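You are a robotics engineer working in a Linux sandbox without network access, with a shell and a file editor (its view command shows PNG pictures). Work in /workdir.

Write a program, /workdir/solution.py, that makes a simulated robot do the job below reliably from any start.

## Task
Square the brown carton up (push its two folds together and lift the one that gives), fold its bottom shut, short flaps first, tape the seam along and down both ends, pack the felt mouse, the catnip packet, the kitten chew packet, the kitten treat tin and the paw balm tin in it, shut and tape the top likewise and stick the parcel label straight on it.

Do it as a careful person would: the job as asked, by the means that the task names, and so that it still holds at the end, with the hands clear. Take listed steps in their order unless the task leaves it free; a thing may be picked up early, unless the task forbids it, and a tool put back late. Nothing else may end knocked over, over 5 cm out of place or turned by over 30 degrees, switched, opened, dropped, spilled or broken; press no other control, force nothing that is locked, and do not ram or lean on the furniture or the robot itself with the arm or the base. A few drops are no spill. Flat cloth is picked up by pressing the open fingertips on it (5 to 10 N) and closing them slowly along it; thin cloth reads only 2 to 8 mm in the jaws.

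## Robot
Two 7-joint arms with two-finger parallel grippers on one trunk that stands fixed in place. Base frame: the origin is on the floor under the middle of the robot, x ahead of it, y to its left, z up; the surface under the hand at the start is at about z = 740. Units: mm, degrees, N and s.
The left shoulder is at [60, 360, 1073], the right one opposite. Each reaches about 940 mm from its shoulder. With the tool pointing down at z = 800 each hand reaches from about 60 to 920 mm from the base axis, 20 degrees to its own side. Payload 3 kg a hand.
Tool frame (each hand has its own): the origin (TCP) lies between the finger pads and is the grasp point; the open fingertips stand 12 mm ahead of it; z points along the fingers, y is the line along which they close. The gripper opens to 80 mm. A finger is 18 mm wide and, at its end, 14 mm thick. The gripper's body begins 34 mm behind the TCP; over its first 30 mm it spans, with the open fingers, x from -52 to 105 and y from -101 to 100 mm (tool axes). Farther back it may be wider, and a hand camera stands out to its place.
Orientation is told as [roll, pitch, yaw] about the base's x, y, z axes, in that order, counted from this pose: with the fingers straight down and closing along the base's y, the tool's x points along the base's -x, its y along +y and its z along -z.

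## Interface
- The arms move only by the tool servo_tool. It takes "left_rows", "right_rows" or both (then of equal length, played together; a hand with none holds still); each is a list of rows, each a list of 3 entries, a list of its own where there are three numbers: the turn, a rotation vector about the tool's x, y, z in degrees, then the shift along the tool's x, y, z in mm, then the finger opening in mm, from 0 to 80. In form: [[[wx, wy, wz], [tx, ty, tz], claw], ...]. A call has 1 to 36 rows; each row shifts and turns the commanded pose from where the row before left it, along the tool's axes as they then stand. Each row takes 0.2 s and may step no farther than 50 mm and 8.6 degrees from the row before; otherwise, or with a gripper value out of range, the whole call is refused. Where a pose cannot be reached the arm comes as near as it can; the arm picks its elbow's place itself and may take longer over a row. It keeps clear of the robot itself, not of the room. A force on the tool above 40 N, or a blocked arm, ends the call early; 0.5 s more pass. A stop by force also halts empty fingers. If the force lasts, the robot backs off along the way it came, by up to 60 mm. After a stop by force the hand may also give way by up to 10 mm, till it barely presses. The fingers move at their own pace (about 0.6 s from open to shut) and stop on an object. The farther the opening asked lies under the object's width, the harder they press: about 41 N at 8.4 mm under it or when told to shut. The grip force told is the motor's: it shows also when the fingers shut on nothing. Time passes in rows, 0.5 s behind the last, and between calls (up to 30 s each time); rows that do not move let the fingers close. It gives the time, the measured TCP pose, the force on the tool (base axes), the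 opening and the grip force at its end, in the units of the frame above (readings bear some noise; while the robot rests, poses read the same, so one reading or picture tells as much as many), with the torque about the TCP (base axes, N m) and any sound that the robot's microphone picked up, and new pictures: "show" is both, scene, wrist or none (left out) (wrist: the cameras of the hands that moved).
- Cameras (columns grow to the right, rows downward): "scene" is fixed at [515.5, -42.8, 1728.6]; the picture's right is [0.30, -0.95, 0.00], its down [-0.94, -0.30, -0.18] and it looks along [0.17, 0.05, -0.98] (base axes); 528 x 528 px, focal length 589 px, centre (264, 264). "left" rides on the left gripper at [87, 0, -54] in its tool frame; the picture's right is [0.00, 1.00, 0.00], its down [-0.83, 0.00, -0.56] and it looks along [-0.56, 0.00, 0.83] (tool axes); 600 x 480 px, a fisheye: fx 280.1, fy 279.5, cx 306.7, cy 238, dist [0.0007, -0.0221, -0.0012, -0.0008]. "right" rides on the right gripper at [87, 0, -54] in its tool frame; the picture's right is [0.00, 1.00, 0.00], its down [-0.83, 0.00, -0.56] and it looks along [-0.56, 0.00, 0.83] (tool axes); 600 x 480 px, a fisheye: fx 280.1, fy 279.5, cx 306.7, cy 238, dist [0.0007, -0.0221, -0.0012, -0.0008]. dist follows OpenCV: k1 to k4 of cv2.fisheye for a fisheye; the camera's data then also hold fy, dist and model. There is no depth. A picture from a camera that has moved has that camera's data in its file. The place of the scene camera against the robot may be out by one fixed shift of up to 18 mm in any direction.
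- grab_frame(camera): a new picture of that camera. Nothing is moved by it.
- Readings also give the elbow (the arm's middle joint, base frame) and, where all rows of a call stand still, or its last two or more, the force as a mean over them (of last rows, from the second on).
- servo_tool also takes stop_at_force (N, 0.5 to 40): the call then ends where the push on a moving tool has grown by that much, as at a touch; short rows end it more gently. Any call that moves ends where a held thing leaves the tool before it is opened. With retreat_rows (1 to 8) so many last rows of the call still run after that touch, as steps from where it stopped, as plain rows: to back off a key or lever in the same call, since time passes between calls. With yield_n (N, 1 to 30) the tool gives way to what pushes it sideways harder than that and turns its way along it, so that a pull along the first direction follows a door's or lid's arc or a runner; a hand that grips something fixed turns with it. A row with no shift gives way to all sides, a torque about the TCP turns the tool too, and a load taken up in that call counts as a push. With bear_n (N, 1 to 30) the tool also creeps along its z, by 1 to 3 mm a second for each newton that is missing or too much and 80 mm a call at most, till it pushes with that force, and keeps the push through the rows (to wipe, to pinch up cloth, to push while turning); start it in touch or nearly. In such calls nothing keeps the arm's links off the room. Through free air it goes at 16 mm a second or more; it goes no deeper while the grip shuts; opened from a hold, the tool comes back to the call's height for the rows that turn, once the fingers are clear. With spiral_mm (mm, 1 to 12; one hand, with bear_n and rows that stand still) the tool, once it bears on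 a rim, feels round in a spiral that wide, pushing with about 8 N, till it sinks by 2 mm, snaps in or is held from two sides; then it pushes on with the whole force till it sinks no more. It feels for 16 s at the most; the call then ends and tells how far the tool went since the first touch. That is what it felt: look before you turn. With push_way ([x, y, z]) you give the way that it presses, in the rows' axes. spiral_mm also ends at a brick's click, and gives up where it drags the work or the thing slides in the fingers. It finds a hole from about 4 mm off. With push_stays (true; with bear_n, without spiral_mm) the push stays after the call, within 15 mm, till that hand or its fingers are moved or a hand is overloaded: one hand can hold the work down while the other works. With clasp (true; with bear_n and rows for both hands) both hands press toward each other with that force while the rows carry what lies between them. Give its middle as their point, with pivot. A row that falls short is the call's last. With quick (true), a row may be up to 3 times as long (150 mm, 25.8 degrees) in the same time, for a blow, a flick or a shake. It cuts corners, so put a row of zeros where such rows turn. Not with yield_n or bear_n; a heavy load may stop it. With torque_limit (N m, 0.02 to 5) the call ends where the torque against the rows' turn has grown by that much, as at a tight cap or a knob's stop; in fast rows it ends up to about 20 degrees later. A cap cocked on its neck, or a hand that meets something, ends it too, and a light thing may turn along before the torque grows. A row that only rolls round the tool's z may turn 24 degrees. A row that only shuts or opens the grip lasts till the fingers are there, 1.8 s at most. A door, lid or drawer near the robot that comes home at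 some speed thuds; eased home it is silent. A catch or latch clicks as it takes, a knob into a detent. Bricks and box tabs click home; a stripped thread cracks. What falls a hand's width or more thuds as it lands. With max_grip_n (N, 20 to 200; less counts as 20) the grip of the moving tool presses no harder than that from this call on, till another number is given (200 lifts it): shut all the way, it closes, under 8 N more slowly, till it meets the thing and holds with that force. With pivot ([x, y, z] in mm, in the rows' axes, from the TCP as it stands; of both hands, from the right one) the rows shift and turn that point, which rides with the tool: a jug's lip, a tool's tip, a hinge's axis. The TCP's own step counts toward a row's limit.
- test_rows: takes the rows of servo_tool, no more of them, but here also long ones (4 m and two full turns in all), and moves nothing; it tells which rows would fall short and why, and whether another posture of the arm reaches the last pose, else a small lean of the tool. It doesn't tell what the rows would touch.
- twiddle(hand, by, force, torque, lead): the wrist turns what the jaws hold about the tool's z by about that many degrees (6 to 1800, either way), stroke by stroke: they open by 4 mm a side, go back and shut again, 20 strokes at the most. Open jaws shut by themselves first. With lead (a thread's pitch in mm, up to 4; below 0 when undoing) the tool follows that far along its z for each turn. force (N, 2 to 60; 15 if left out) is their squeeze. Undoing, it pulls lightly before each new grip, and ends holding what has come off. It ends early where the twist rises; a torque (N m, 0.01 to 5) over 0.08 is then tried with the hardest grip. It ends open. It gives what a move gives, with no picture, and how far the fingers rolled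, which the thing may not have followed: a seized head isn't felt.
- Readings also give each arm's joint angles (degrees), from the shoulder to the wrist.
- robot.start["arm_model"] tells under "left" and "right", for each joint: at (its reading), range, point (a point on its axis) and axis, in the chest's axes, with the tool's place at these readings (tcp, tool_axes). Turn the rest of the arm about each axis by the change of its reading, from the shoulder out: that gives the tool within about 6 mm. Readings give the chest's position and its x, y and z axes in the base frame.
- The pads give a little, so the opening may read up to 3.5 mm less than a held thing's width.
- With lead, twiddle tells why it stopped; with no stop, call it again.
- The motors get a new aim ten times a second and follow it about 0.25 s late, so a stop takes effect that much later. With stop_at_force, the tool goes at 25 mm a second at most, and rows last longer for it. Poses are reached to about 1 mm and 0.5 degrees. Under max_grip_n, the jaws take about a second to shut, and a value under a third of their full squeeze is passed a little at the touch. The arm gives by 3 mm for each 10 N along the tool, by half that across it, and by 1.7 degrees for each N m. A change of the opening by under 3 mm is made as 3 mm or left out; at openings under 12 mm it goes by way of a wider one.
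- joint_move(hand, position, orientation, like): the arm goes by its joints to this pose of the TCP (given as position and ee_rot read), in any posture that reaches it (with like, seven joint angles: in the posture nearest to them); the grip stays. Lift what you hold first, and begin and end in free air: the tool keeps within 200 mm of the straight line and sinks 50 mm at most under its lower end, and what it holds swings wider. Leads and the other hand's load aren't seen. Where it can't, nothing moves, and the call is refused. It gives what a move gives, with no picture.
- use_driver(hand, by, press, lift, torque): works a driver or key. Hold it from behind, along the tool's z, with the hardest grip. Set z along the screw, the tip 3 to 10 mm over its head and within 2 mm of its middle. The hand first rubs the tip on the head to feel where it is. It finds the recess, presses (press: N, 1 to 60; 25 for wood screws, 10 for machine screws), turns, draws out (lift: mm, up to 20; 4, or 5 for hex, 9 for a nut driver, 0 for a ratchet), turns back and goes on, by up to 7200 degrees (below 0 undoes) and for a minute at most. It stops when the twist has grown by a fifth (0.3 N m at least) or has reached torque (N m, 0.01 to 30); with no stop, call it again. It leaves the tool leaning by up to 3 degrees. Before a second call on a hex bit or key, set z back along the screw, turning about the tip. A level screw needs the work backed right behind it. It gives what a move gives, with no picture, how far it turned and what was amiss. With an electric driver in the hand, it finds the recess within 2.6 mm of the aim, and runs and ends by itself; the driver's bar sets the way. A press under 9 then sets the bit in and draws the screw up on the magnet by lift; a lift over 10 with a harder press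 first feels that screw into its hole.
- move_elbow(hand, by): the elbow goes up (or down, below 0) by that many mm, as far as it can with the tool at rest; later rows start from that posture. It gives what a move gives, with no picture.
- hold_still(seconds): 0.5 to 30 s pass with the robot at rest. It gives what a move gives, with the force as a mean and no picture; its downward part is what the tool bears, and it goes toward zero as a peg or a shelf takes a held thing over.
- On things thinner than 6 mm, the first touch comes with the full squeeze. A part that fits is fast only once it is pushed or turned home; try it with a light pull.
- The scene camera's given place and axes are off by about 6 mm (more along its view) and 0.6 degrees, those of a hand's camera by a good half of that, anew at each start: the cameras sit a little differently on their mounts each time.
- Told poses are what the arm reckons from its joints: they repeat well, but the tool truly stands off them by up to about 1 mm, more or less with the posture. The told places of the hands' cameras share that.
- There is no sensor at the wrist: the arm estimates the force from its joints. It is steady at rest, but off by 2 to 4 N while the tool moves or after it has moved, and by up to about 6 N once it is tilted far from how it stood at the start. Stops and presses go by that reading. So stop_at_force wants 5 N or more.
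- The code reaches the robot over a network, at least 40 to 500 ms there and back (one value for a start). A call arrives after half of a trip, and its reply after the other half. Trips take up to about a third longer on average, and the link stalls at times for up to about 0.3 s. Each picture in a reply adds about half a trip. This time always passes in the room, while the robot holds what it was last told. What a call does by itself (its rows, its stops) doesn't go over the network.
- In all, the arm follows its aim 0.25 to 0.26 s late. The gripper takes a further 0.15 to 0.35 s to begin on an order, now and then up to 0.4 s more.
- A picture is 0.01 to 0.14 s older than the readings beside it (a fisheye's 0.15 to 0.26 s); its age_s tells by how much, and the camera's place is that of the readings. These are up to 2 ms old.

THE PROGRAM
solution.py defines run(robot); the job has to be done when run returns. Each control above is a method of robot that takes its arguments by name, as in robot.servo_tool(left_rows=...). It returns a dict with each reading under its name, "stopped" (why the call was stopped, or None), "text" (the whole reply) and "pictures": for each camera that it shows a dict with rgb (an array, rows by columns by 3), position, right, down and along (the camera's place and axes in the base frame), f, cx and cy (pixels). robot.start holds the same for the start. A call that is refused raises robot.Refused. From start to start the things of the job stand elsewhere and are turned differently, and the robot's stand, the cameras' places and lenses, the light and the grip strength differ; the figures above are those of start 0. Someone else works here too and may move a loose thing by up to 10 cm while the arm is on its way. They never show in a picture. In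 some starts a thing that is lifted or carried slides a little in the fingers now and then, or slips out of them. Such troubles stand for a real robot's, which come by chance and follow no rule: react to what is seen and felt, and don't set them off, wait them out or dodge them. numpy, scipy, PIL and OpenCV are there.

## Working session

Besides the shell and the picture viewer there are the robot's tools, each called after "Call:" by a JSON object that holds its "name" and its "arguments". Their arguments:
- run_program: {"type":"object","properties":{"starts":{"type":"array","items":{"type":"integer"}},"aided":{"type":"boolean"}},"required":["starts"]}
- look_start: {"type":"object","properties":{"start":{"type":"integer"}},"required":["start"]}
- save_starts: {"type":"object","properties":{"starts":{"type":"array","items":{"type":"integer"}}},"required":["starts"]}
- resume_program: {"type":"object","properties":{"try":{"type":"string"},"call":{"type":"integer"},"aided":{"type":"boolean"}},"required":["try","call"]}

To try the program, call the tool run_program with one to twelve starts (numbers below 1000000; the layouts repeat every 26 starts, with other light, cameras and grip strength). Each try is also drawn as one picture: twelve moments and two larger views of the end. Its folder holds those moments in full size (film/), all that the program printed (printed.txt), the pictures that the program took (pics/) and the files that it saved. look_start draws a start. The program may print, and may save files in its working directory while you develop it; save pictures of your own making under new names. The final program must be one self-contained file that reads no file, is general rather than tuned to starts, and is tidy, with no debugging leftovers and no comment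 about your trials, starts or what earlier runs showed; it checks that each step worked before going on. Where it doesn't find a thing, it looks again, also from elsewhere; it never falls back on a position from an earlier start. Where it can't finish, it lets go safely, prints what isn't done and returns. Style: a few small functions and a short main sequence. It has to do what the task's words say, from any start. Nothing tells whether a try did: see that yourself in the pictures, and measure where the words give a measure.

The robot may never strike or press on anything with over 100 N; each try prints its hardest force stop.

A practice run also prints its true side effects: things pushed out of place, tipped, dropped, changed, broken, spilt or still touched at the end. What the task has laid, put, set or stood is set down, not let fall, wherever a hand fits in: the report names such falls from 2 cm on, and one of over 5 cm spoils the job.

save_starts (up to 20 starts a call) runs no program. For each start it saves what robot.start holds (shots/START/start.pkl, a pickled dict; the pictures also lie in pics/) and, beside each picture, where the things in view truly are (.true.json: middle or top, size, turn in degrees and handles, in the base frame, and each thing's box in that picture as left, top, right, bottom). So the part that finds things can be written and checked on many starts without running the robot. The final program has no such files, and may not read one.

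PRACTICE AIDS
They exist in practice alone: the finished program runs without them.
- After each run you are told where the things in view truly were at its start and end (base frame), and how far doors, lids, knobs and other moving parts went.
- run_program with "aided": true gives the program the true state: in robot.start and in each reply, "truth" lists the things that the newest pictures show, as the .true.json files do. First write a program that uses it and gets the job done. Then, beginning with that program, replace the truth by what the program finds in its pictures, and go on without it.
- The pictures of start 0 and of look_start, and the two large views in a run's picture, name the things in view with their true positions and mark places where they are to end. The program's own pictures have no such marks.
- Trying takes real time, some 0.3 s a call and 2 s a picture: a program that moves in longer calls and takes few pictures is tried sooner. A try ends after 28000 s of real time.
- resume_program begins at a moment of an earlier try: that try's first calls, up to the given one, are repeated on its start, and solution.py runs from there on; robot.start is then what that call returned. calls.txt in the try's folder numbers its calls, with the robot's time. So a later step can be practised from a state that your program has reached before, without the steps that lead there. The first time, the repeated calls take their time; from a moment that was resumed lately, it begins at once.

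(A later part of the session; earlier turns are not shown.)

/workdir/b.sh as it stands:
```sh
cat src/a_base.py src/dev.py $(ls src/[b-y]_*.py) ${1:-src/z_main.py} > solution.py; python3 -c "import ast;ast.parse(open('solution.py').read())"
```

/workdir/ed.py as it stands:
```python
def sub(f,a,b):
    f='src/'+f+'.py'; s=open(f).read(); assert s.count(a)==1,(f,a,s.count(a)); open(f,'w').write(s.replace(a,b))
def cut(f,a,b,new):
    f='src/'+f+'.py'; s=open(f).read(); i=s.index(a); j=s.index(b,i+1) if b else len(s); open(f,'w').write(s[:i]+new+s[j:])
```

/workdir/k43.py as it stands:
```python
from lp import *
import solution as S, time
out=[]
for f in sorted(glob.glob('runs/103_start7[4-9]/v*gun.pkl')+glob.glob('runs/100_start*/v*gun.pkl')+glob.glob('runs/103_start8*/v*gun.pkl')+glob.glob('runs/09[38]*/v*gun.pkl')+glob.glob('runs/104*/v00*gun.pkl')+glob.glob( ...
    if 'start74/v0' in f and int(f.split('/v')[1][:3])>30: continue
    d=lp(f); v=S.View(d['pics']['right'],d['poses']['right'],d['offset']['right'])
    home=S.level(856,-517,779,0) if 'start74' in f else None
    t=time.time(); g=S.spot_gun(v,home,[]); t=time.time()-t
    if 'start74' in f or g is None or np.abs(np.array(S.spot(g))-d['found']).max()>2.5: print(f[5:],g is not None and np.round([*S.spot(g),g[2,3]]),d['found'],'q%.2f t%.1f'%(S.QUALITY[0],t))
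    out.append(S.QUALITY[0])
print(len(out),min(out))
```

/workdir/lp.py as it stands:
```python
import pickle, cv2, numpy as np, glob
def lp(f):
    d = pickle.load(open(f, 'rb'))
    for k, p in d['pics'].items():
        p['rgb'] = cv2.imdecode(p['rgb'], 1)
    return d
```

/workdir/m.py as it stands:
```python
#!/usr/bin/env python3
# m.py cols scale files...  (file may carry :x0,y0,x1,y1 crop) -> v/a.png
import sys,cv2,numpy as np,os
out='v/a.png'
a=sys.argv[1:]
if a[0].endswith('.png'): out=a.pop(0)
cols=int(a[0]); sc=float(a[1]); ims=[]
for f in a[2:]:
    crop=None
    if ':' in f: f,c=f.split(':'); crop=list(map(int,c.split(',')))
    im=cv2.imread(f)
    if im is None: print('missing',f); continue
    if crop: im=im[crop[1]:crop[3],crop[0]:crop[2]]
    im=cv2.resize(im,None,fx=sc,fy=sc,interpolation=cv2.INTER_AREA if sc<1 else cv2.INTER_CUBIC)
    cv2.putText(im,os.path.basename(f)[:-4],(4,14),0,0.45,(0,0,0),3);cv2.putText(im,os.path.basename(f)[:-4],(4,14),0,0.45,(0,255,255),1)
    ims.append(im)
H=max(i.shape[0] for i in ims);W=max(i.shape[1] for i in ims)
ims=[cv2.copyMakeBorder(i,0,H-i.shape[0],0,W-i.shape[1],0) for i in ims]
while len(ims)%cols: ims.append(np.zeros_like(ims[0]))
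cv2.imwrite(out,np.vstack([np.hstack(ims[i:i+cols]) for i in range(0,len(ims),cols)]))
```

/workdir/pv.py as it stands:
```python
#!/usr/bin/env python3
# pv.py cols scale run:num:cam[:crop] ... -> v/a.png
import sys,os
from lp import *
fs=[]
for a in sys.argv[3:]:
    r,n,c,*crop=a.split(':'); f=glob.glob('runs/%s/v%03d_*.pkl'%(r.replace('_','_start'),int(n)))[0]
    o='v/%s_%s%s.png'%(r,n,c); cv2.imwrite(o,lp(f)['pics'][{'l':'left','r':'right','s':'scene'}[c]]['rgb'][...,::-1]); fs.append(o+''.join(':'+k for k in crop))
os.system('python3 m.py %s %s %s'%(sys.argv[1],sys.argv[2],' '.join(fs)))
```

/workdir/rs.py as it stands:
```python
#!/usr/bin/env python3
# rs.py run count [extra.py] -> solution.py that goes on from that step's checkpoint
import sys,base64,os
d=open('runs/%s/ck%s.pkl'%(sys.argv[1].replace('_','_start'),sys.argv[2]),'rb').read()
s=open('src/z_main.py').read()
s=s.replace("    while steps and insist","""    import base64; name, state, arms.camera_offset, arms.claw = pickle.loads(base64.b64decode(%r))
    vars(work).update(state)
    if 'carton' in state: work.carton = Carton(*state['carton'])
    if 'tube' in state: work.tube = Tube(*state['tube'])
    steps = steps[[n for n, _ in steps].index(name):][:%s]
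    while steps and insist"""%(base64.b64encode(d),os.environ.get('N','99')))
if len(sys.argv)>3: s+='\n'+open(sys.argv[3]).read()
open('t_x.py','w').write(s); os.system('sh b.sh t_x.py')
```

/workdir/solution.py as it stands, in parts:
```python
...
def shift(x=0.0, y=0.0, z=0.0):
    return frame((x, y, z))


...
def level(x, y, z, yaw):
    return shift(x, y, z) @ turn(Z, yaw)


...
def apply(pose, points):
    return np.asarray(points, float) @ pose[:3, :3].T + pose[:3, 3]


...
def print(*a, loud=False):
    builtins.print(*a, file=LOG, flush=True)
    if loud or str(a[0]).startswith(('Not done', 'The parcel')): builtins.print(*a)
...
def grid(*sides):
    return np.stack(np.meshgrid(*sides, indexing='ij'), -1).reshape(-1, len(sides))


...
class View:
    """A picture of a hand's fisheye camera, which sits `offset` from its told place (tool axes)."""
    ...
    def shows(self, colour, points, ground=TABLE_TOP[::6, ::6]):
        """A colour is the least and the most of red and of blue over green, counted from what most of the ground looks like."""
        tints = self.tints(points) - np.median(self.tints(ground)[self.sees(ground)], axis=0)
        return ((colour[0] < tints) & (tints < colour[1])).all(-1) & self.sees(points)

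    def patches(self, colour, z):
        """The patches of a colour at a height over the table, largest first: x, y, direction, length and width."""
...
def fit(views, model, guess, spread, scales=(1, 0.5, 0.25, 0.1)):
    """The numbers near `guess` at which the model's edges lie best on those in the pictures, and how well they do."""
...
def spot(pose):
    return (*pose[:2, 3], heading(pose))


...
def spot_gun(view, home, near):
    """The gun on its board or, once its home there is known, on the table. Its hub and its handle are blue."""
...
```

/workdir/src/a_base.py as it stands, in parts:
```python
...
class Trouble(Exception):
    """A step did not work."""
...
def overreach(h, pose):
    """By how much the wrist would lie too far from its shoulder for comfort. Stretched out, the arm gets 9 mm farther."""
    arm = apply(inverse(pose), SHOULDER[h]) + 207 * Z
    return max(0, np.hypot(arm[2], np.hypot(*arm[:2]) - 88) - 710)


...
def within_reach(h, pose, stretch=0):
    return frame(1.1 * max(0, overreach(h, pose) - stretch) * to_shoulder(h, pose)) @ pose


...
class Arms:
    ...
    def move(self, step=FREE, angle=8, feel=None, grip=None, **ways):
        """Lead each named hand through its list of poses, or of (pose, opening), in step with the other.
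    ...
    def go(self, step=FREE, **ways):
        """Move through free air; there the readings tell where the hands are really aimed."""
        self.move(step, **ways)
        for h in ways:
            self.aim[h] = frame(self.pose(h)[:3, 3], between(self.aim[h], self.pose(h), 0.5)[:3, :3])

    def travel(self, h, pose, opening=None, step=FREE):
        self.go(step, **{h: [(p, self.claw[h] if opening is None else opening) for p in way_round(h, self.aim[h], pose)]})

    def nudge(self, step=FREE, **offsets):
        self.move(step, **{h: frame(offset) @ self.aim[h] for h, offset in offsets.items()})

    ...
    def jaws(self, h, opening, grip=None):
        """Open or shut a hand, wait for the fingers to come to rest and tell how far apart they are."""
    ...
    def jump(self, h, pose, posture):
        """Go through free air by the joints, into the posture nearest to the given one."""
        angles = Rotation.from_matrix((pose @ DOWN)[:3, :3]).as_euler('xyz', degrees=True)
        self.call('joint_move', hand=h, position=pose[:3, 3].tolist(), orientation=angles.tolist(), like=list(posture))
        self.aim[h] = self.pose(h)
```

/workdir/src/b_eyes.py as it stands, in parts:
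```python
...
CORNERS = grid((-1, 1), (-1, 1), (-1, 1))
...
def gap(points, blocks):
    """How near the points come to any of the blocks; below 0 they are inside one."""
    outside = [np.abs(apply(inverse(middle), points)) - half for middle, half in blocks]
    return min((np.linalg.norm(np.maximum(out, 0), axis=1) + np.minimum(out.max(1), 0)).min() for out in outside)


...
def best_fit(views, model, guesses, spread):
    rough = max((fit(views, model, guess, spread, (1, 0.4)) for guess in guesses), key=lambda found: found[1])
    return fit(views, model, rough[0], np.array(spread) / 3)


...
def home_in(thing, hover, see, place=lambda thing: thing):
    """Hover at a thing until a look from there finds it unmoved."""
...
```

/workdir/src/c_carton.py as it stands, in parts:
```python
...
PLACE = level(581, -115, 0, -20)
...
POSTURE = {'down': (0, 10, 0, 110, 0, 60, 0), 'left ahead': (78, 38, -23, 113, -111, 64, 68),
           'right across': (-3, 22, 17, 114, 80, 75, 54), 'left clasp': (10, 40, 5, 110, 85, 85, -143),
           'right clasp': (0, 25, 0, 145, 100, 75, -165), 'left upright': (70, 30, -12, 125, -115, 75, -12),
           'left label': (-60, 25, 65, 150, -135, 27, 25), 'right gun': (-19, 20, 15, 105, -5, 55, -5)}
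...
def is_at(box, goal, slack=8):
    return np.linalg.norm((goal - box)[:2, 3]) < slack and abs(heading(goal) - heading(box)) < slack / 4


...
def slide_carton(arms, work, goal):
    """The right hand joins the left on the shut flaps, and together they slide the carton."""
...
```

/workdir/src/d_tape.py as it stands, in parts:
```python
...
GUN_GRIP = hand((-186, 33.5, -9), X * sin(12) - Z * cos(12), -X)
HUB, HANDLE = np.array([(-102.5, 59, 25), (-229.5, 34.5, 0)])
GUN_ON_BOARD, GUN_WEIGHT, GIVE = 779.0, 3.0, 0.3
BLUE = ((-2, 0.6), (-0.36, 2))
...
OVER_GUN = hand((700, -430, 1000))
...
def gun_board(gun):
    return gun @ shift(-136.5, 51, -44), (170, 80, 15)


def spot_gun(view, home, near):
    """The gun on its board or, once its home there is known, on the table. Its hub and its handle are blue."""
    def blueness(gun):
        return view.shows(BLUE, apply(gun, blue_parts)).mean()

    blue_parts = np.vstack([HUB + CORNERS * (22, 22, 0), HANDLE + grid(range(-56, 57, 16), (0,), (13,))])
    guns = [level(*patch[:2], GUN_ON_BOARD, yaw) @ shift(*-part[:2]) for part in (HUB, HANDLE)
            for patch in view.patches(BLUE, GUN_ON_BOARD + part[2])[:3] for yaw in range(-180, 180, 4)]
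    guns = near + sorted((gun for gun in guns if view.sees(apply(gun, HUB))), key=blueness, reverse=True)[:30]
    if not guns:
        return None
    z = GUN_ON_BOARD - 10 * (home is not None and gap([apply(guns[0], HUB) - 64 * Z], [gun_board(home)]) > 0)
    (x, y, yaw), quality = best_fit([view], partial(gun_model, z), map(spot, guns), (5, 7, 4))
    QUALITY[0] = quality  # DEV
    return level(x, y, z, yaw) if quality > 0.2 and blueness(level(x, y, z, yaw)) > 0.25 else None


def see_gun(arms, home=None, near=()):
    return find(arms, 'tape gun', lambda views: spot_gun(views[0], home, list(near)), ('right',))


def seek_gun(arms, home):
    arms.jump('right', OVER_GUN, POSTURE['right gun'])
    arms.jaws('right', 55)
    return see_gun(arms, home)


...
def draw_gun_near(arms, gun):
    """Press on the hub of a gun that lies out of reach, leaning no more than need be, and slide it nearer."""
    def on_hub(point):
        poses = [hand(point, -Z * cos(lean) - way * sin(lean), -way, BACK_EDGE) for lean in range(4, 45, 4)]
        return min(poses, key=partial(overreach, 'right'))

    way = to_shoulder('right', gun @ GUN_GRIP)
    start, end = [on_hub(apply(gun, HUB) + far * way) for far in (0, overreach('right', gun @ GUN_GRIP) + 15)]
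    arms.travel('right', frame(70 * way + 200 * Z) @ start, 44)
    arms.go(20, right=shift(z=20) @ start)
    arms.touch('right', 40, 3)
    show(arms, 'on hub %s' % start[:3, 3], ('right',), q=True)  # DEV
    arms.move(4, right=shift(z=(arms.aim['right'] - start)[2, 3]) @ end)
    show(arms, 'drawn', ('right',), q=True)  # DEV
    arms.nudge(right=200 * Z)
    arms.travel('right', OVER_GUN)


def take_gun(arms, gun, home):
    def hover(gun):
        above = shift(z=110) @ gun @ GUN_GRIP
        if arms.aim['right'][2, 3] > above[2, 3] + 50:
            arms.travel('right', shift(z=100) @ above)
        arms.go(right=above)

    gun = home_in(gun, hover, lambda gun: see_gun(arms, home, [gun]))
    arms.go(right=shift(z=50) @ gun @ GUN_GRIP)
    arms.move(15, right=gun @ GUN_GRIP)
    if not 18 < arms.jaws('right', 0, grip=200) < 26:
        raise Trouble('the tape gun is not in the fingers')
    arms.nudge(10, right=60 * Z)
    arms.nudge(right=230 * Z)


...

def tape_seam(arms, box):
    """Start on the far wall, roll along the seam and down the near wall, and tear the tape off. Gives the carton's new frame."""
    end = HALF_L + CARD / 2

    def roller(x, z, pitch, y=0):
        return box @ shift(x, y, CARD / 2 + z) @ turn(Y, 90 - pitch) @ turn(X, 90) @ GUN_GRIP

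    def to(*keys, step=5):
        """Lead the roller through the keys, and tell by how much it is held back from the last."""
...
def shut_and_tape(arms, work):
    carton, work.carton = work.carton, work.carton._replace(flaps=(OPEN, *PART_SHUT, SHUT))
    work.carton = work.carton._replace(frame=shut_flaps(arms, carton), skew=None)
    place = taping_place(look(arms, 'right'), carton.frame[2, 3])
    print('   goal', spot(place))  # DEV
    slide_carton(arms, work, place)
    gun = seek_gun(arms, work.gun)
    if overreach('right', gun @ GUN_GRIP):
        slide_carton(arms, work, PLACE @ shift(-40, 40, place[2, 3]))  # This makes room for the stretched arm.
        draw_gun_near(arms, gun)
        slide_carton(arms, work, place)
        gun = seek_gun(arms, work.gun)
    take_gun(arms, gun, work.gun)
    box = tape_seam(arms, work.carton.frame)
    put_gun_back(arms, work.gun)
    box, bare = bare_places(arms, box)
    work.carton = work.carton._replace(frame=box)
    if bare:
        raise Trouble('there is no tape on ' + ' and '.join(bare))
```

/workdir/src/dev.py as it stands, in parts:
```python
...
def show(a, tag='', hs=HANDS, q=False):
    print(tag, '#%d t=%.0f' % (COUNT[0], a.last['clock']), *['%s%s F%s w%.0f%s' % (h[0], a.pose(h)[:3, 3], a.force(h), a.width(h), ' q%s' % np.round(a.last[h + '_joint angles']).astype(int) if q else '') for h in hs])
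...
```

```bash
cd /workdir && grep -n -E "gun|FAILED|STEP|hub|drawn" runs/105_start74/log.txt | cut -c1-190 | head -40; grep -h "tape gun" runs/103_start*/log.txt runs/100_start*/log.txt | awk '{print $7,$8,$9,$10}' | sed -n '1~6p' | head -30
```

```text
1:STEP #0 t=259 shut and tape its bottom
9:SEE 6 #23 t=309 tape gun [ 798.1 -235.7 -127.6] q0.24 err  
13:on hub [ 909.6 -190.   808.8] #33 t=337 r[ 909.4 -189.9  809.2] F[-1.4  0.8  6.7] w44 q[ -11   82   47   48  -60   39 -166]
14:drawn #35 t=347 r[ 751.4 -235.6  806.8] F[1.3 1.1 6.2] w44 q[ -29   61   49   89  -54   52 -158]
18:SEE 9 #46 t=372 tape gun [ 738.8 -105.4  135.7] q0.31 err  
20:FAILED #47 t=378 a pose was out of reach | move:171 < go:176 < travel:181 < hover:965 < home_in:459 < take_gun:968 < shut_and_tape:1086
25:STEP #55 t=390 shut and tape its bottom
36:SEE 17 #84 t=453 tape gun [ 738.1 -105.7  135.8] q0.32 err  
40:on hub [ 778.5 -218.4  806.6] #94 t=481 r[ 778.8 -218.3  806.7] F[-1.5 -0.5  5.5] w44 q[ -23   64   48   80  -54   55 -150]
41:drawn #95 t=484 r[ 733.  -223.4  806.9] F[3.4 1.4 2.7] w44 q[ -29   58   48   94  -55   50 -146]
45:SEE 20 #106 t=508 tape gun [ 723.1 -106.6  125.6] q0.33 err  
46:SEE 21 #109 t=514 tape gun [ 717.5 -106.9  126. ] q0.31 err [-1.1 -0.1] 
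49:FAILED #116 t=530 a pose was out of reach | move:171 < go:176 < tape_seam:1028 < shut_and_tape:1087
57:gun away #125 t=544 r[ 629.6 -244.8 1191.9] F[ 1.9 -0.3 -4.5] w22 q[ -78   99  106  128  -56   36 -209]
58:   #126 tight right [ -78   98  106  128  -56   36 -209] put_gun_back
60:gun away #128 t=547 r[ 630.  -244.5 1220.3] F[ 0.5 -1.5 -3.9] w22 q[ -77   96  108  126  -53   37 -208]
62:gun over #131 t=556 r[ 669.2 -485.8 1149.7] F[-0.3  0.4 -4.9] w22 q[-12   4   0 105   3  59 -14]
63:STEP #137 t=570 shut and tape its bottom
71:SEE 28 #160 t=620 tape gun [ 855.4 -513.5    1.1] q0.30 err  
72:SEE 29 #163 t=624 tape gun [ 857.6 -513.     1.3] q0.33 err [1.  0.4] 
113:gun away #216 t=723 r[ 548.  -281.6 1194.3] F[ 0.6 -0.5 -2. ] w22 q[-19 -17   5 137  83  80  61]
114:gun over #217 t=728 r[ 669.4 -484.6 1049.5] F[ 1.2 -1.4 -1.7] w22 q[-16   8   4 114   3  46 -14]
[ 855.2 -518.2 0.2]
cannot be found |
its bottom: the tape
None q0.13 err 
None q0.13 err 
None q0.15 err 
[ 836.4 -438.1 12.4]
[ 839.7 -505. 0.2]
[ 828.9 -401.3 4.
[ 826. -483.8 1.5]
[ 810.8 -408.5 11.8]
[ 844.7 -528.9 -9.7]
[ 794.6 -425.5 2.8]
[ 802.8 -455.4 -9.7]
[ 975.7 -423.3 10.9]
[ 859. -494.1 -3.8]
[ 908. -500.7 0.4]
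[ 871.7 -513.5 -4.
[ 829. -420.4 9.5]
```

```bash
cd /workdir && sh b.sh && python3 pv.py 2 1 105_74:6:r 105_74:9:r && cat > k44.py <<'E'
from lp import *
import solution as S, time
from functools import partial
home=S.level(856,-517,779,0)
bp=np.vstack([S.HUB + S.CORNERS * (22, 22, 0), S.HANDLE + S.grid(range(-56, 57, 16), (0,), (13,))])
for f in ['runs/105_start74/v006_gun.pkl','runs/105_start74/v009_gun.pkl']:
    d=lp(f); v=S.View(d['pics']['right'],d['poses']['right'],d['offset']['right'])
    for part in (S.HUB,S.HANDLE): print([np.round(p) for p in v.patches(S.BLUE,779+part[2])[:3]])
    guns=[S.level(*p[:2],779,yaw)@S.shift(*-part[:2]) for part in (S.HUB,S.HANDLE) for p in v.patches(S.BLUE,779+part[2])[:3] for yaw in range(-180,180,4)]
    b=lambda g: v.shows(S.BLUE,S.apply(g,bp))
    guns=sorted(guns,key=lambda g:-b(g).mean())[:30]
    for g in guns:
        r=S.fit([v],partial(S.gun_model,769),S.spot(g),(5,7,4),(1,.4))
        print(np.round(S.spot(g)),b(g)[:8].mean(),b(g)[8:].mean(),r[0],'%.2f'%r[1], b(S.level(*r[0][:2],769,r[0][2])).reshape(2,-1).mean(1))
    break
E
python3 k44.py
```

```text
[array([ 924., -318.,  -72.,  117.,   46.]), array([ 896., -200.,  -90.,   64.,   64.])]
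[array([ 957., -307.,  -68.,  128.,   59.]), array([ 925., -177.,  -90.,   70.,   70.])]
[944. -92.  96.] 1.0 0.875 [948.5 -78.2  99.2] 0.17 [1. 1.]
[951. -96.  92.] 1.0 0.625 [960.9 -85.9  93.1] 0.14 [1.  0.8]
[936. -89. 100.] 1.0 0.625 [937.  -74.9 105.6] 0.22 [1.  0.5]
[928. -86. 104.] 1.0 0.5 [934.  -74.6 107. ] 0.22 [1.  0.5]
[ 959. -100.   88.] 1.0 0.375 [962.9 -86.1  92.5] 0.14 [1.  0.8]
[920. -84. 108.] 1.0 0.375 [934.2 -75.5 106.6] 0.22 [1.  0.5]
[ 965. -104.   84.] 1.0 0.25 [968.9 -89.   88.8] 0.15 [1.  0.5]
[ 989. -127.   68.] 1.0 0.125 [ 996.4 -112.6   71.9] 0.14 [1.  0.1]
[ 984. -121.   72.] 1.0 0.125 [ 993.2 -109.7   73.3] 0.14 [1.  0.1]
[ 978. -115.   76.] 1.0 0.125 [ 988.5 -104.9   75.8] 0.14 [1.  0.1]
[ 972. -109.   80.] 1.0 0.125 [976.6 -94.8  84.9] 0.13 [1.  0.4]
[912. -83. 112.] 1.0 0.125 [914.4 -72.7 117.2] 0.13 [1. 0.]
[ 848. -409. -100.] 0.5 0.5 [ 850.5 -405.5 -104.4] 0.05 [0.5 0.4]
[ 854. -414.  -96.] 0.5 0.5 [ 852.9 -416.8  -97.7] 0.04 [0.2 0.5]
[ 861. -419.  -92.] 0.5 0.5 [ 864.8 -416.7  -94.4] 0.05 [0.5 0.6]
[ 868. -423.  -88.] 0.5 0.5 [ 873.2 -427.   -87.9] 0.07 [0.2 0.5]
[ 794. -141. -180.] 1.0 0.0 [ 801.8 -136.2 -177.5] 0.18 [1. 0.]
[ 790. -148. -176.] 1.0 0.0 [ 796.5 -148.  -171. ] 0.21 [1. 0.]
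[ 786. -156. -172.] 1.0 0.0 [ 795.9 -150.3 -170.2] 0.21 [1. 0.]
[ 783. -164. -168.] 1.0 0.0 [ 793.  -162.2 -163.6] 0.21 [1. 0.]
[ 781. -172. -164.] 1.0 0.0 [ 791.5 -170.3 -159.8] 0.21 [1. 0.]
[ 780. -180. -160.] 1.0 0.0 [ 790.4 -172.  -159.1] 0.20 [1. 0.]
[ 778. -188. -156.] 1.0 0.0 [ 788.6 -193.4 -149. ] 0.19 [1. 0.]
[ 778. -196. -152.] 1.0 0.0 [ 788.5 -193.8 -148.4] 0.20 [1. 0.]
[ 778. -204. -148.] 1.0 0.0 [ 790.3 -198.9 -145.6] 0.22 [1. 0.]
[ 778. -213. -144.] 1.0 0.0 [ 790.6 -205.8 -142. ] 0.22 [1. 0.]
[ 780. -221. -140.] 1.0 0.0 [ 791.6 -217.3 -136.5] 0.21 [1. 0.]
[ 781. -229. -136.] 1.0 0.0 [ 792.6 -218.4 -136.3] 0.21 [1. 0.]
[ 784. -237. -132.] 1.0 0.0 [ 793.6 -224.  -133.7] 0.21 [1. 0.]
[ 786. -244. -128.] 1.0 0.0 [ 798.1 -236.  -127.9] 0.23 [1. 0.]
```

View /workdir/v/a.png

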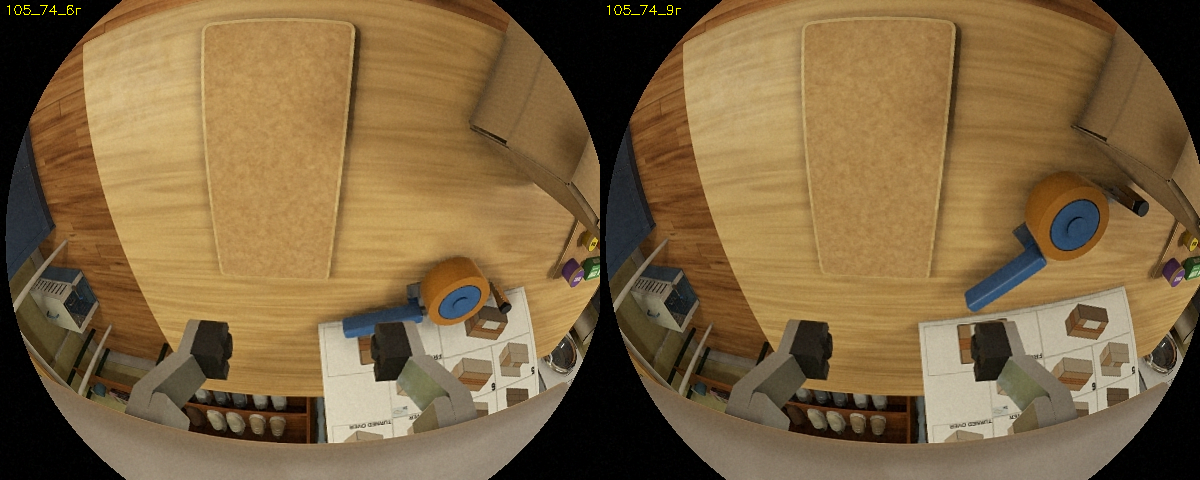

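```bash
cd /workdir && cp -r src old/src_105 && cat > e1.py <<'E'
from ed import *
cut('d_tape','    def blueness(gun):','    if not guns:','''    def blueness(gun, together=np.prod):
        return together([view.shows(BLUE, apply(gun, points)).mean() for points in blue_parts])

    blue_parts = HUB + CORNERS * (22, 22, 0), HANDLE + grid(range(-56, 57, 16), (0,), (13,))
    guns = [level(*patch[:2], GUN_ON_BOARD, yaw) @ shift(*-part[:2]) for part in (HUB, HANDLE)
            for patch in view.patches(BLUE, GUN_ON_BOARD + part[2])[:3] for yaw in range(-180, 180, 3)]
    guns = near + sorted(filter(blueness, guns), key=blueness, reverse=True)[:20]
''')
sub('d_tape','blueness(level(x, y, z, yaw)) > 0.25','blueness(level(x, y, z, yaw), np.mean) > 0.25')
cut('d_tape','def take_gun','def tape_seam','''def swing_gun_home(arms, home):
    """Bring the gun over its place by the joints, which unwinds the arm."""
    with suppress(Trouble):
        arms.move(20, right=within_reach('right', shift(z=1220 - arms.aim['right'][2, 3]) @ arms.aim['right']))
    arms.jump('right', shift(z=380) @ home @ GUN_GRIP, POSTURE['down'])


def take_gun(arms, gun, home):
    def above(gun, z):
        return within_reach('right', shift(z=z) @ gun @ GUN_GRIP, 5)

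    def hover(gun):
        if arms.aim['right'][2, 3] > gun[2, 3] + 150:
            arms.travel('right', above(gun, 210))
        arms.go(right=above(gun, 110))

    gun = home_in(gun, hover, lambda gun: see_gun(arms, home, [gun]))
    arms.go(right=above(gun, 50))
    arms.move(15, right=gun @ GUN_GRIP)
    if not 18 < arms.jaws('right', 0, grip=200) < 26:
        raise Trouble('the tape gun is not in the fingers')
    arms.move(10, right=above(gun, 60))
    arms.move(right=above(gun, 290))
    if not is_at(gun, home, 140):
        swing_gun_home(arms, home)


def put_gun_back(arms, home):
    grip = home @ GUN_GRIP
    show(arms, 'gun away', ('right',), q=True)  # DEV
    try:
        arms.move(right=shift(z=280) @ grip)
    except Trouble:
        swing_gun_home(arms, home)
    show(arms, 'gun over', ('right',), q=True)  # DEV
    arms.move(20, right=shift(z=25) @ grip)
    arms.move(3, feel=7, right=shift(z=-2) @ grip)
    arms.jaws('right', 55)
    arms.nudge(right=150 * Z)


''')
E
python3 e1.py && sh b.sh && sed -i "s#+glob.glob('runs/103_start74/v022\*')#+glob.glob('runs/103_start74/v022*')+glob.glob('runs/105*/v*gun.pkl')#" k43.py && python3 k43.py | tail -22
```

```text
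103_start74/v015_gun.pkl [ 855. -519.    0.  779.] [ 855.3 -518.7   -0. ] q0.31 t0.9
103_start74/v016_gun.pkl [ 856. -517.    0.  779.] [ 856.7 -516.9    0.3] q0.33 t0.9
103_start74/v022_carton.pkl [935. -77. 106. 769.] [ 580.5 -113.2  -19.6    2.6   88.6   91.5   86.9   88.4] q0.27 t1.0
103_start74/v023_gun.pkl [934. -75. 106. 769.] None q0.23 t0.9
103_start74/v024_gun.pkl [934. -75. 106. 769.] None q0.25 t1.0
103_start74/v025_gun.pkl [935. -75. 106. 769.] None q0.26 t1.0
103_start79/v002_gun.pkl [ 830. -398.    5.  779.] [ 828.9 -401.3    4. ] q0.29 t0.9
104_start74/v006_gun.pkl [934. -75. 106. 769.] [ 817.2 -267.6 -110. ] q0.23 t0.9
104_start74/v007_gun.pkl [936. -75. 106. 769.] [ 796.9 -234.4 -128.3] q0.24 t0.9
104_start74/v008_gun.pkl [934. -74. 107. 769.] [ 816.9 -267.6 -109.8] q0.23 t0.9
104_start74/v009_gun.pkl [ 844. -116.   96.  769.] [ 839.3 -115.9   97. ] q0.31 t0.9
104_start74/v010_gun.pkl False None q0.21 t0.4
104_start74/v011_gun.pkl False None q0.20 t0.4
104_start74/v012_gun.pkl False None q0.22 t0.4
105_start74/v006_gun.pkl [934. -74. 106. 769.] [ 798.1 -235.7 -127.6] q0.24 t0.9
105_start74/v009_gun.pkl [ 739. -105.  136.  769.] [ 738.8 -105.4  135.7] q0.31 t0.9
105_start74/v017_gun.pkl [ 738. -106.  136.  769.] [ 738.1 -105.7  135.8] q0.32 t0.9
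105_start74/v020_gun.pkl [ 721. -107.  126.  769.] [ 723.1 -106.6  125.6] q0.33 t0.9
105_start74/v021_gun.pkl [ 717. -107.  126.  769.] [ 717.5 -106.9  126. ] q0.31 t0.9
105_start74/v028_gun.pkl [ 855. -514.    1.  779.] [ 855.4 -513.5    1.1] q0.30 t0.8
105_start74/v029_gun.pkl [ 857. -513.    1.  779.] [ 857.6 -513.     1.3] q0.32 t0.8
172 0.19625223790552615
```

```bash
cd /workdir && cat > k44.py <<'E'
from lp import *
import solution as S
home=S.level(856,-517,779,0)
for f in sorted(glob.glob('runs/104_start74/v01[0-2]_gun.pkl')):
    d=lp(f); v=S.View(d['pics']['right'],d['poses']['right'],d['offset']['right'])
    g=S.spot_gun(v,home,[S.level(844,-116,769,96)]); print(d['poses']['right'][:3,3], g is not None and np.round(S.spot(g)), S.QUALITY)
E
python3 k44.py; python3 pv.py 2 0.8 104_74:9:r 104_74:10:r; N=1 python3 rs.py 103_74 114
```

```text
[ 828.3 -304.8  869.6] False [np.float64(0.3338614088131699)]
[ 798.2 -304.8  908.4] [ 840. -114.   96.] [np.float64(0.29403100740810734)]
[ 858.1 -304.7  940. ] [ 839. -115.   96.] [np.float64(0.3084446360189289)]
```

View /workdir/v/a.png

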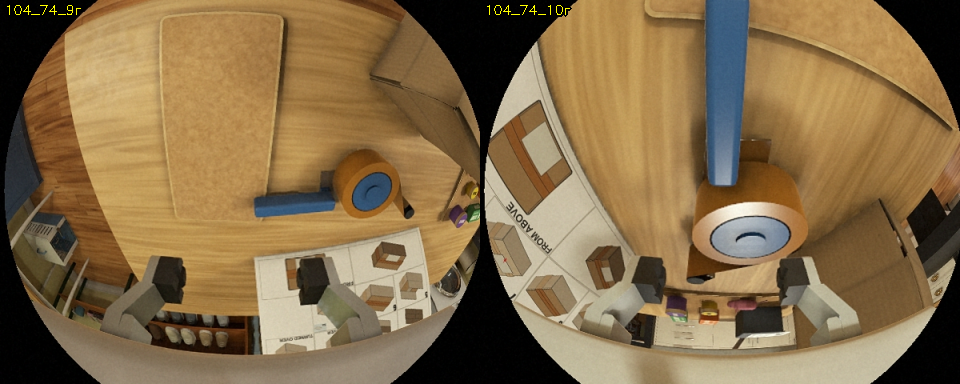

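```bash
cd /workdir && cat > e1.py <<'E'
from ed import *
cut('d_tape','def spot_gun','def see_gun','''def spot_gun(view, home, near):
    """The gun on its board or, once its home there is known, on the table. Its hub and its handle look blue, unless there is glare."""
    def blueness(gun):
        hub, handle = [view.shows(BLUE, apply(gun, points)).mean() for points in blue_parts]
        return (0.2 + hub) * handle

    blue_parts = HUB + CORNERS * (22, 22, 0), HANDLE + grid(range(-56, 57, 16), (0,), (13,))
    guns = [level(*patch[:2], GUN_ON_BOARD, yaw) @ shift(*-part[:2]) for part in (HUB, HANDLE)
            for patch in view.patches(BLUE, GUN_ON_BOARD + part[2])[:3] for yaw in range(-180, 180, 3)]
    guns = near + sorted(filter(blueness, guns), key=blueness, reverse=True)[:20]
    if not guns:
        return None
    z = GUN_ON_BOARD - 10 * (home is not None and gap([apply(guns[0], HUB) - 64 * Z], [gun_board(home)]) > 0)
    (x, y, yaw), quality = best_fit([view], partial(gun_model, z), map(spot, guns), (5, 7, 4))
    QUALITY[0] = quality  # DEV
    gun = level(x, y, z, yaw)
    return gun if quality > (0.2 if blueness(gun) > 0.1 else 0.28) else None


''')
E
python3 e1.py && sh b.sh && python3 k43.py | tail -22 | grep -v start74; python3 k44.py;  N=1 python3 rs.py 103_74 114
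```

```text
103_start79/v002_gun.pkl [ 830. -398.    5.  779.] [ 828.9 -401.3    4. ] q0.29 t1.1
172 0.22897466158572788
[ 828.3 -304.8  869.6] [ 839. -115.   96.] [np.float64(0.3338614088131699)]
[ 798.2 -304.8  908.4] [ 839. -115.   96.] [np.float64(0.29609445750669233)]
[ 858.1 -304.7  940. ] [ 839. -115.   97.] [np.float64(0.3055110691345049)]
```

Call:
{"name": "resume_program", "arguments": {"try": "103_start74", "call": 114, "aided": true}}

```text
start 74: the program ran to its end; ended at 800 s after 253 calls; force stops 0; side effects: none; picture: runs/106_start74/film.png
truly, at the start (base frame, mm): brown carton middle [678.0, -39.0, 742.0], turned -86.0 degrees; felt mouse middle [711.0, 123.0, 762.0], turned 0.0 degrees; brown carton inside top [639.0, -42.0, 828.0], turned -86.0 degrees; catnip packet middle [886.0, 263.0, 766.0], turned -88.0 degrees; kitten chew packet middle [802.0, 265.0, 767.0], turned -93.0 degrees; kitten treat tin middle [886.0, 143.0, 771.0], turned -90.0 degrees; paw balm tin middle [806.0, 165.0, 764.0], turned -90.0 degrees; parcel label middle [633.0, 247.0, 825.0], turned -90.0 degrees; label feeder middle [659.0, 247.0, 787.0], turned -90.0 degrees; brown carton back bottom flap middle [601.0, -215.0, 752.0], turned to 0.1 degrees (shut 90.0, open 0.0); goods board middle [750.0, 205.0, 745.0], turned -90.0 degrees; tea towel middle [500.0, 652.0, 882.0], its own corners [[333.0, 765.0, 880.0], [335.0, 761.0, 882.0], [342.0, 762.0, 883.0], [346.0, 762.0, 886.0]], 27% lying open; brown carton right bottom flap middle [606.0, -239.0, 745.0], turned to -0.1 degrees (shut 90.0, open 0.0); brown carton front bottom flap middle [590.0, -45.0, 742.0], turned to 0.0 degrees (shut 90.0, open 0.0); brown carton left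 bottom flap middle [592.0, -20.0, 749.0], turned to 0.1 degrees (shut 90.0, open 0.0); brown carton back wall middle [689.0, -209.0, 752.0], turned to 178.0 degrees (shut 90.0, open 0.0)
truly, at the end (base frame, mm): brown carton middle [600.0, -213.0, 871.0], turned -19.0 degrees; felt mouse middle [711.0, 123.0, 762.0], turned 0.0 degrees; brown carton inside top [629.0, -131.0, 911.0], turned -19.0 degrees; catnip packet middle [886.0, 263.0, 766.0], turned -88.0 degrees; kitten chew packet middle [802.0, 265.0, 767.0], turned -93.0 degrees; kitten treat tin middle [886.0, 143.0, 771.0], turned -90.0 degrees; paw balm tin middle [806.0, 165.0, 764.0], turned -90.0 degrees; parcel label middle [633.0, 247.0, 825.0], turned -90.0 degrees; brown carton front bottom flap middle [615.0, -172.0, 917.0], turned to 90.3 degrees (shut 90.0, open 0.0); brown carton right bottom flap middle [697.0, -154.0, 913.0], turned to 90.0 degrees (shut 90.0, open 0.0); brown carton left bottom flap middle [567.0, -111.0, 913.0], turned to 90.0 degrees (shut 90.0, open 0.0); brown carton right wall middle [737.0, -169.0, 871.0], turned to 87.9 degrees (shut 90.0, open 0.0); label feeder middle [659.0, 247.0, 787.0], turned -90.0 degrees; brown carton back bottom flap middle [649.0, -92.0, 916.0], turned to 90.3 degrees (shut 90.0, open 0.0); blue tape gun middle [711.0, -467.0, 779.0], turned 0.0 degrees; brown carton front top flap middle [601.0, -211.0, 783.0], turned to 3.1 degrees (shut 90.0, open 0.0)
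truly, parts that move: brown carton back bottom flap turns from 90 (shut) to 0 (open) degrees: 0.1 at the start, 0.1 to 90.3 on the way, 90.3 at the end; brown carton right bottom flap turns from 90 (shut) to 0 (open) degrees: -0.1 at the start, -0.1 to 90 on the way, 90 at the end; brown carton front bottom flap turns from 90 (shut) to 0 (open) degrees: 0 at the start, 0 to 90.3 on the way, 90.3 at the end; brown carton left bottom flap turns from 90 (shut) to 0 (open) degrees: 0.1 at the start, 0.1 to 90 on the way, 90 at the end; brown carton back wall turns from 90 (shut) to 0 (open) degrees: 178 at the start, 92 to 178 on the way, 92.1 at the end; brown carton right wall turns from 90 (shut) to 0 (open) degrees: 88 at the start, 87.7 to 88 on the way, 87.9 at the end; brown carton front top flap turns from 90 (shut) to 0 (open) degrees: 0.6 at the start, -1 to 9.5 on the way, 3.1 at the end; brown carton left wall turns from 90 (shut) to 0 (open) degrees: 88 at the start, 87.7 to 88 on the way, 87.9 at the end
FAILED #50 t=379 a pose was out of reach | move:171 < take_gun:981 < shut_and_tape:1097
FAILED #137 t=558 the roller does not meet the carton's end | roll_on_wall:1035 < tape_seam:1040 < shut_and_tape:1098
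The parcel is done.
```

```bash
cd /workdir && sed -n 1,75p runs/106_start74/log.txt | cut -c1-190
```

```text
STEP #0 t=259 shut and tape its bottom
SEE 1 #2 t=264 carton [ 582.2 -112.6  -20.2    2.    87.4   88.4   51.9   53.6] q0.29 err [ 0.7  1.9 -0.2 -0.1] bb52 fb52 lb88 lt0 rb88 
SEE 2 #5 t=272 carton [ 582.6 -115.8  -20.5    1.9   85.4   88.9   52.4   53.2] q0.36 err [ 1.1 -1.3 -0.5 -0.1] bb52 fb52 ft0 lb88 rb88 rt0 
SEE 3 #9 t=281 carton [ 581.8 -114.1  -20.4    1.8   85.2   88.7   52.2   52.7] q0.26 err [ 0.3  0.4 -0.4 -0.3] bb52 bt2 fb52 ft0 lb88 rb88 rt0 
SEE 4 #12 t=289 carton [ 580.6 -113.9  -20.     1.8   83.    89.2   89.4   48.6] q0.20 err [-0.9 -0.3 -0.  -0.2] bb52 bt2 fb90 ft0 lb90 rb90 rt0 
shut #15 t=298 l[503.6 -86.3 930.5] F[ 0.5  3.7 10.6] w50 r[ 654.8 -174.3  933.8] F[-0.6 -2.9 10. ] w0
SEE 5 #19 t=303 carton [ 580.1 -113.5  -20.     2.3   85.6   90.2   87.3   88.6] q0.23 err [-1.4  2.   0.   0.3] bb90 fb90 lb89 lt0 rb89 
   goal (np.float64(581.0), np.float64(-115.0), np.float64(-19.999999999999996))
SEE 6 #23 t=309 tape gun [933.5 -74.8 106.6] q0.23 err  
both #25 t=316 l[503.6 -86.8 930.5] F[0.5 2.6 9.5] w50 q[ 42  23   4 109  -2  48  26] r[ 655.2 -180.2  931.9] F[-2.1 -0.9 10.6] w50 q[-17  30  37 104 -16  59  46]
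slid #26 t=320 l[480.8 -37.9 929.5] F[ 4.  -2.4  4.6] w50 r[ 633.7 -131.5  930.9] F[-0.3 -2.9 11.2] w50
SEE 7 #29 t=322 carton [558.6 -66.8 -19.4   2.   90.2  90.2  90.6  90.2] q0.23 err [0.3 0.6 0.6 0.1] bb90 fb90 lb89 lt0 rb89 
on hub [ 908.5 -189.6  808.8] #33 t=337 r[ 908.7 -189.2  809.1] F[-1.4  0.4  4.7] w44 q[  -9   81   44   48  -64   40 -151]
drawn #34 t=344 r[ 783.7 -202.   807.2] F[2.2 0.8 3.5] w44 q[ -22   66   49   78  -55   57 -149]
both #38 t=358 l[479.4 -38.  930.6] F[ 2.7 -0.3 -0.9] w50 q[ 40  15   4 121  -1  44  24] r[ 634.2 -132.8  931.8] F[-4.1 -1.3  9.6] w50 q[-13  29  37 105 -14  58  49]
slid #39 t=361 l[501.8 -85.  930.5] F[1.3 2.8 1.6] w50 r[ 655.6 -180.8  931.7] F[-1.4  2.5  4.9] w50
SEE 8 #42 t=363 carton [ 580.6 -112.9  -20.4    2.7   89.4   89.9   89.1   87.7] q0.24 err [-0.9  2.1  0.6  0.9] bb88 fb88 lb89 lt0 rb89 
SEE 9 #45 t=368 tape gun [779.5 -76.9 128.1] q0.30 err  
SEE 10 #48 t=375 tape gun [773.2 -77.  128.5] q0.32 err [-1.2 -0.2] 
   #50 NOTE right hand out of reach, approached as far as the arm can: row 2 (row 2: the arm is stretched; short by 11.0 mm and 0.0 degrees)
FAILED #50 t=379 a pose was out of reach | move:171 < take_gun:981 < shut_and_tape:1097
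end #50 t=379 l[502.6 -85.1 932.5] F[1.1 3.5 5. ] w50 q[ 41  23   4 109  -2  48  26] r[ 835.  -248.   799.8] F[-0.5  0.2  3.5] w55 q[  -1   82   26   27  -16   79 -120]
SEE 11 #53 t=379 failed None q0.00 err  
While trying to shut and tape its bottom: a pose was out of reach.
   #57 NOTE right hand out of reach, approached as far as the arm can: row 4 (row 4: the arm is stretched; short by 19.0 mm and 0.0 degrees)
STEP #58 t=392 shut and tape its bottom
SEE 12 #60 t=396 carton [ 583.8 -106.7  -20.4    2.1   87.8   87.9   52.3   53.4] q0.30 err [0.7 1.1 0.6 0.7] bb53 bt1 fb53 ft1 lb88 lt0 rb88 
SEE 13 #63 t=403 carton [ 583.9 -109.3  -20.8    2.1   85.8   88.4   52.8   53.2] q0.34 err [ 0.8 -1.5  0.2  0.6] bb53 fb53 ft1 lb88 rb88 rt0 
SEE 14 #67 t=412 carton [ 583.2 -107.5  -20.6    2.    85.9   88.3   52.5   53.3] q0.27 err [0.1 0.2 0.4 0.5] bb53 fb53 ft1 lb88 lt0 rb88 rt0 
SEE 15 #70 t=420 carton [ 582.2 -107.7  -20.     2.1   86.1   90.    87.7   46.8] q0.20 err [-1.9 -0.9 -0.  -0.4] bb52 bt2 fb90 ft1 lb90 rb90 rt0 
shut #73 t=429 l[505.  -79.6 930.7] F[1.1 3.  7. ] w50 r[ 655.7 -167.6  933.7] F[ 0.3  0.3 11.7] w0
SEE 16 #77 t=435 carton [ 582.1 -106.9  -19.8    2.7   86.9   91.2   86.6   88.4] q0.23 err [-1.9  0.8  0.2  0.3] bb90 fb90 lb89 lt0 rb89 
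   goal (np.float64(538.7138320646342), np.float64(-99.60909355034491), np.float64(-19.999999999999996))
both #80 t=442 l[504.9 -80.  930.6] F[-0.8  2.6  6.5] w50 q[ 42  23   3 110  -2  48  25] r[ 656.7 -173.7  932. ] F[-3.3 -0.4 11.3] w50 q[-14  30  35 103 -14  59  45]
slid #81 t=446 l[463.5 -73.2 930.3] F[ 4.1 -1.9  4. ] w50 r[ 614.9 -167.5  932.3] F[ 3.7 -2.1 12.1] w50
SEE 17 #84 t=448 carton [542.2 -99.5 -20.3   2.4  90.6  89.9  90.9  91.4] q0.24 err [0.7 1.4 0.7 0.7] bb90 fb89 lb89 lt0 rb89 
SEE 18 #87 t=454 tape gun [778.8 -77.6 128.6] q0.30 err  
both #89 t=461 l[463.6 -73.  930.4] F[ 7.3 -0.5  5. ] w50 q[ 43  17   4 118  -2  45  28] r[ 617.5 -167.5  932.1] F[ 1.2 -2.1 10.1] w50 q[-12  23  32 112  -9  54  44]
slid #90 t=464 l[476.7 -39.1 928.9] F[ 0.5 -1.9  4.6] w50 r[ 631.9 -132.8  931. ] F[-3.  -2.6 10.5] w51
SEE 19 #93 t=466 carton [556.4 -66.6 -19.9   2.3  90.1  89.6  90.5  91. ] q0.21 err [ 0.5  1.   0.1 -0. ] bb88 fb89 lb89 lt0 rb89 
on hub [ 804.6 -193.3  806.6] #97 t=481 r[ 804.9 -193.3  806.8] F[-2.  -0.6  5.7] w44 q[ -17   68   46   69  -51   59 -154]
drawn #98 t=485 r[ 742.3 -202.4  806.9] F[0.6 2.5 2.6] w44 q[ -25   59   47   90  -53   51 -147]
both #102 t=499 l[477.  -38.6 929.8] F[ 2.4 -0.1  0.9] w50 q[ 41  15   3 121  -1  44  24] r[ 631.5 -132.9  931.7] F[-2.3  0.3 10. ] w50 q[-11  28  34 106 -12  57  48]
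slid #103 t=502 l[459.9 -71.4 929.8] F[ 1.9  0.7 -1. ] w50 r[ 615.2 -166.1  929.9] F[1.6 2.1 5.7] w51
SEE 20 #106 t=504 carton [541.6 -98.  -20.6   2.5  90.2  90.   90.1  90.2] q0.23 err [0.6 1.1 0.4 0.4] bb87 fb86 lb89 lt0 rb89 
SEE 21 #109 t=508 tape gun [719.  -86.  130.4] q0.34 err  
SEE 22 #112 t=516 tape gun [714.2 -86.  130.5] q0.31 err [-1.3 -0.4] 
  roller [131.6 -38.  -46. ] [ 1.2 -1.  -0.2] F [ 0.5 -0.6 -5. ] [0.77, -0.09, 0.23] w 21.9  [ -8  48  11  79  83  71 102]
  roller [131.6 -38.  -46. ] [ 1.2 -0.9  0.2] F [ 0.5 -0.7 -5. ] [0.75, -0.09, 0.24] w 21.9  [ -8  48  11  79  83  71 102]
  roller [129.1 -37.5 -46. ] [ 1.2 -0.6  0.2] F [ 0.7 -0.3 -5.3] [0.86, -0.13, 0.25] w 21.9  [ -8  47  11  80  83  71 101]
  roller [126.6 -37.  -46. ] [ 1.3 -1.1  0.2] F [ 1.7 -0.8 -4.7] [0.8, -0.01, 0.39] w 21.9  [ -8  47  11  81  83  71 101]
  roller [124.1 -36.5 -46. ] [ 1.5 -1.4  0.5] F [ 2.3 -0.4 -3.7] [0.74, 0.03, 0.34] w 21.9  [ -8  46  11  82  83  71 101]
  roller [121.6 -36.  -46. ] [ 3.4 -0.7 -0.9] F [ 5.2 -1.6 -2.7] [0.56, -0.3, 0.27] w 21.9  rip [ -9  46  11  82  84  71 100]
  roller [120.  -35.5 -46. ] [ 2.9 -0.6 -0.6] F [ 4.8 -2.4 -2.8] [0.67, -0.27, 0.3] w 21.9  [ -9  45  11  83  84  71 100]
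  roller [118. -35. -46.] [ 3.5 -0.3 -0.4] F [ 6.2 -2.9 -2.7] [0.59, -0.39, 0.47] w 21.9  [ -9  45  11  83  84  71 100]
  roller [116.5 -34.5 -46. ] [ 3.4 -0.1 -0.6] F [ 5.5 -2.9 -2.4] [0.51, -0.35, 0.41] w 21.9  [ -9  45  12  84  84  71 100]
  roller [115. -34. -46.] [ 3.7 -0.1  0. ] F [ 5.9 -3.1 -2.8] [0.68, -0.4, 0.35] w 21.9  [-9 44 12 84 84 71 99]
  roller [113.7 -33.5 -46. ] [ 4.3 -0.3 -0.8] F [ 6.2 -3.7 -2.2] [0.62, -0.38, 0.3] w 21.9  [-9 44 12 84 84 70 99]
  roller [113.  -26.5 -46. ] [ 2.7 -1.1 -1.3] F [ 3.2 -2.3 -3.4] [0.47, -0.32, 0.22] w 21.9  [ -9  43  12  85  84  71 100]
  roller [110.8 -26.  -46. ] [ 3.6 -0.8 -0.9] F [ 5.4 -2.7 -3.1] [0.57, -0.42, 0.39] w 21.9  [-9 43 12 86 84 70 99]
  roller [109.4 -25.5 -46. ] [ 3.4 -0.7 -0.4] F [ 5.9 -2.  -2.1] [0.47, -0.36, 0.43] w 21.9  [-9 42 12 86 84 70 99]
  roller [107.8 -25.  -46. ] [ 3.6 -0.6 -0.2] F [ 5.5 -2.5 -2.1] [0.39, -0.43, 0.31] w 21.9  [-9 42 12 86 84 70 99]
  roller [106.5 -24.5 -46. ] [ 3.9 -0.8 -0.2] F [ 5.5 -2.5 -2.5] [0.5, -0.41, 0.2] w 21.9  [-9 42 12 87 84 70 99]
FAILED #137 t=558 the roller does not meet the carton's end | roll_on_wall:1035 < tape_seam:1040 < shut_and_tape:1098
end #137 t=558 l[458.7 -71.9 931.2] F[-2.3  1.1  3.9] w50 q[ 43  17   4 118  -2  45  28] r[ 793.9 -183.8 1000.2] F[ 5.5 -2.5 -2.5] w22 q[-9 42 12 87 84 70 99]
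SEE 23 #140 t=558 failed None q0.00 err  
While trying to shut and tape its bottom: the roller does not meet the carton's end.
   #142 NOTE heard: snap
gun away #146 t=575 r[ 529.4 -300.2 1196.9] F[ 0.4 -0.3 -2.7] w22 q[-23 -20   6 139  82  83  62]
gun over #147 t=580 r[ 668.5 -485.8 1050.2] F[-1.2 -0.4 -3.7] w22 q[-18   8   6 115   2  45 -13]
STEP #153 t=593 shut and tape its bottom
SEE 24 #155 t=598 carton [547.7 -90.6 -20.    2.   87.4  87.6  52.3  53.8] q0.30 err [ 0.7  1.7 -0.   0.3] bb52 fb52 ft3 lb88 lt0 rb88 
SEE 25 #158 t=606 carton [548.3 -93.2 -20.4   2.   84.3  87.3  52.6  53.3] q0.33 err [ 1.2 -0.9 -0.4  0.3] bb52 fb52 ft3 lb88 rb88 rt0 
SEE 26 #162 t=616 carton [547.3 -91.  -19.9   2.   85.9  86.5  52.6  53.2] q0.25 err [0.2 1.3 0.1 0.2] bb52 fb52 ft3 lb88 rb88 rt0 
SEE 27 #165 t=625 carton [545.4 -90.9 -19.7   1.8  85.5  89.4  88.9  47.2] q0.21 err [-1.7 -0.6  0.3  0.1] bb52 fb90 ft2 lb90 rb90 rt0 
```

```bash
cd /workdir && cat > e1.py <<'E'
from ed import *
sub('d_tape','''    gun = seek_gun(arms, work.gun)
    if overreach('right', gun @ GUN_GRIP):
        slide_carton(arms, work, PLACE @ shift(-40, 40, place[2, 3]))  # This makes room for the stretched arm.
        draw_gun_near(arms, gun)
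        slide_carton(arms, work, place)
        gun = seek_gun(arms, work.gun)
    take_gun(arms, gun, work.gun)
''','''    take_gun(arms, gun_in_reach(arms, work, place), work.gun)
''')
sub('d_tape','''    arms.nudge(right=200 * Z)
    arms.travel('right', OVER_GUN)

''','''    arms.nudge(right=200 * Z)
    arms.travel('right', OVER_GUN)


def gun_in_reach(arms, work, place):
    """Find the gun. To get at one that lies far off, the carton has to leave its place for a while."""
    gun = seek_gun(arms, work.gun)
    if not overreach('right', gun @ GUN_GRIP):
        return gun
    slide_carton(arms, work, PLACE @ shift(-40, 40, place[2, 3]))
    for _ in range(3):
        if overreach('right', gun @ GUN_GRIP):
            draw_gun_near(arms, gun)
            gun = seek_gun(arms, work.gun)
    slide_carton(arms, work, place)
    return seek_gun(arms, work.gun)

''')
E
python3 e1.py && N=1 python3 rs.py 103_74 114; grep -n "STEP" runs/103_start79/log.txt | head -20
```

```text
1:STEP #0 t=0 look round
5:STEP #9 t=5 square the carton up
15:STEP #30 t=75 stand it bottom up
21:STEP #56 t=120 shut and tape its bottom
77:STEP #153 t=306 lay it over
81:STEP #168 t=340 stand it upright
86:STEP #188 t=378 pack the felt mouse
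98:STEP #220 t=438 pack the catnip packet
110:STEP #252 t=499 pack the kitten chew packet
121:STEP #282 t=551 pack the kitten treat tin
133:STEP #308 t=588 pack the kitten treat tin
150:STEP #334 t=633 pack the kitten treat tin
171:STEP #368 t=694 pack the kitten treat tin
188:STEP #394 t=738 pack the kitten treat tin
205:STEP #420 t=783 pack the kitten treat tin
222:STEP #446 t=827 pack the kitten treat tin
```

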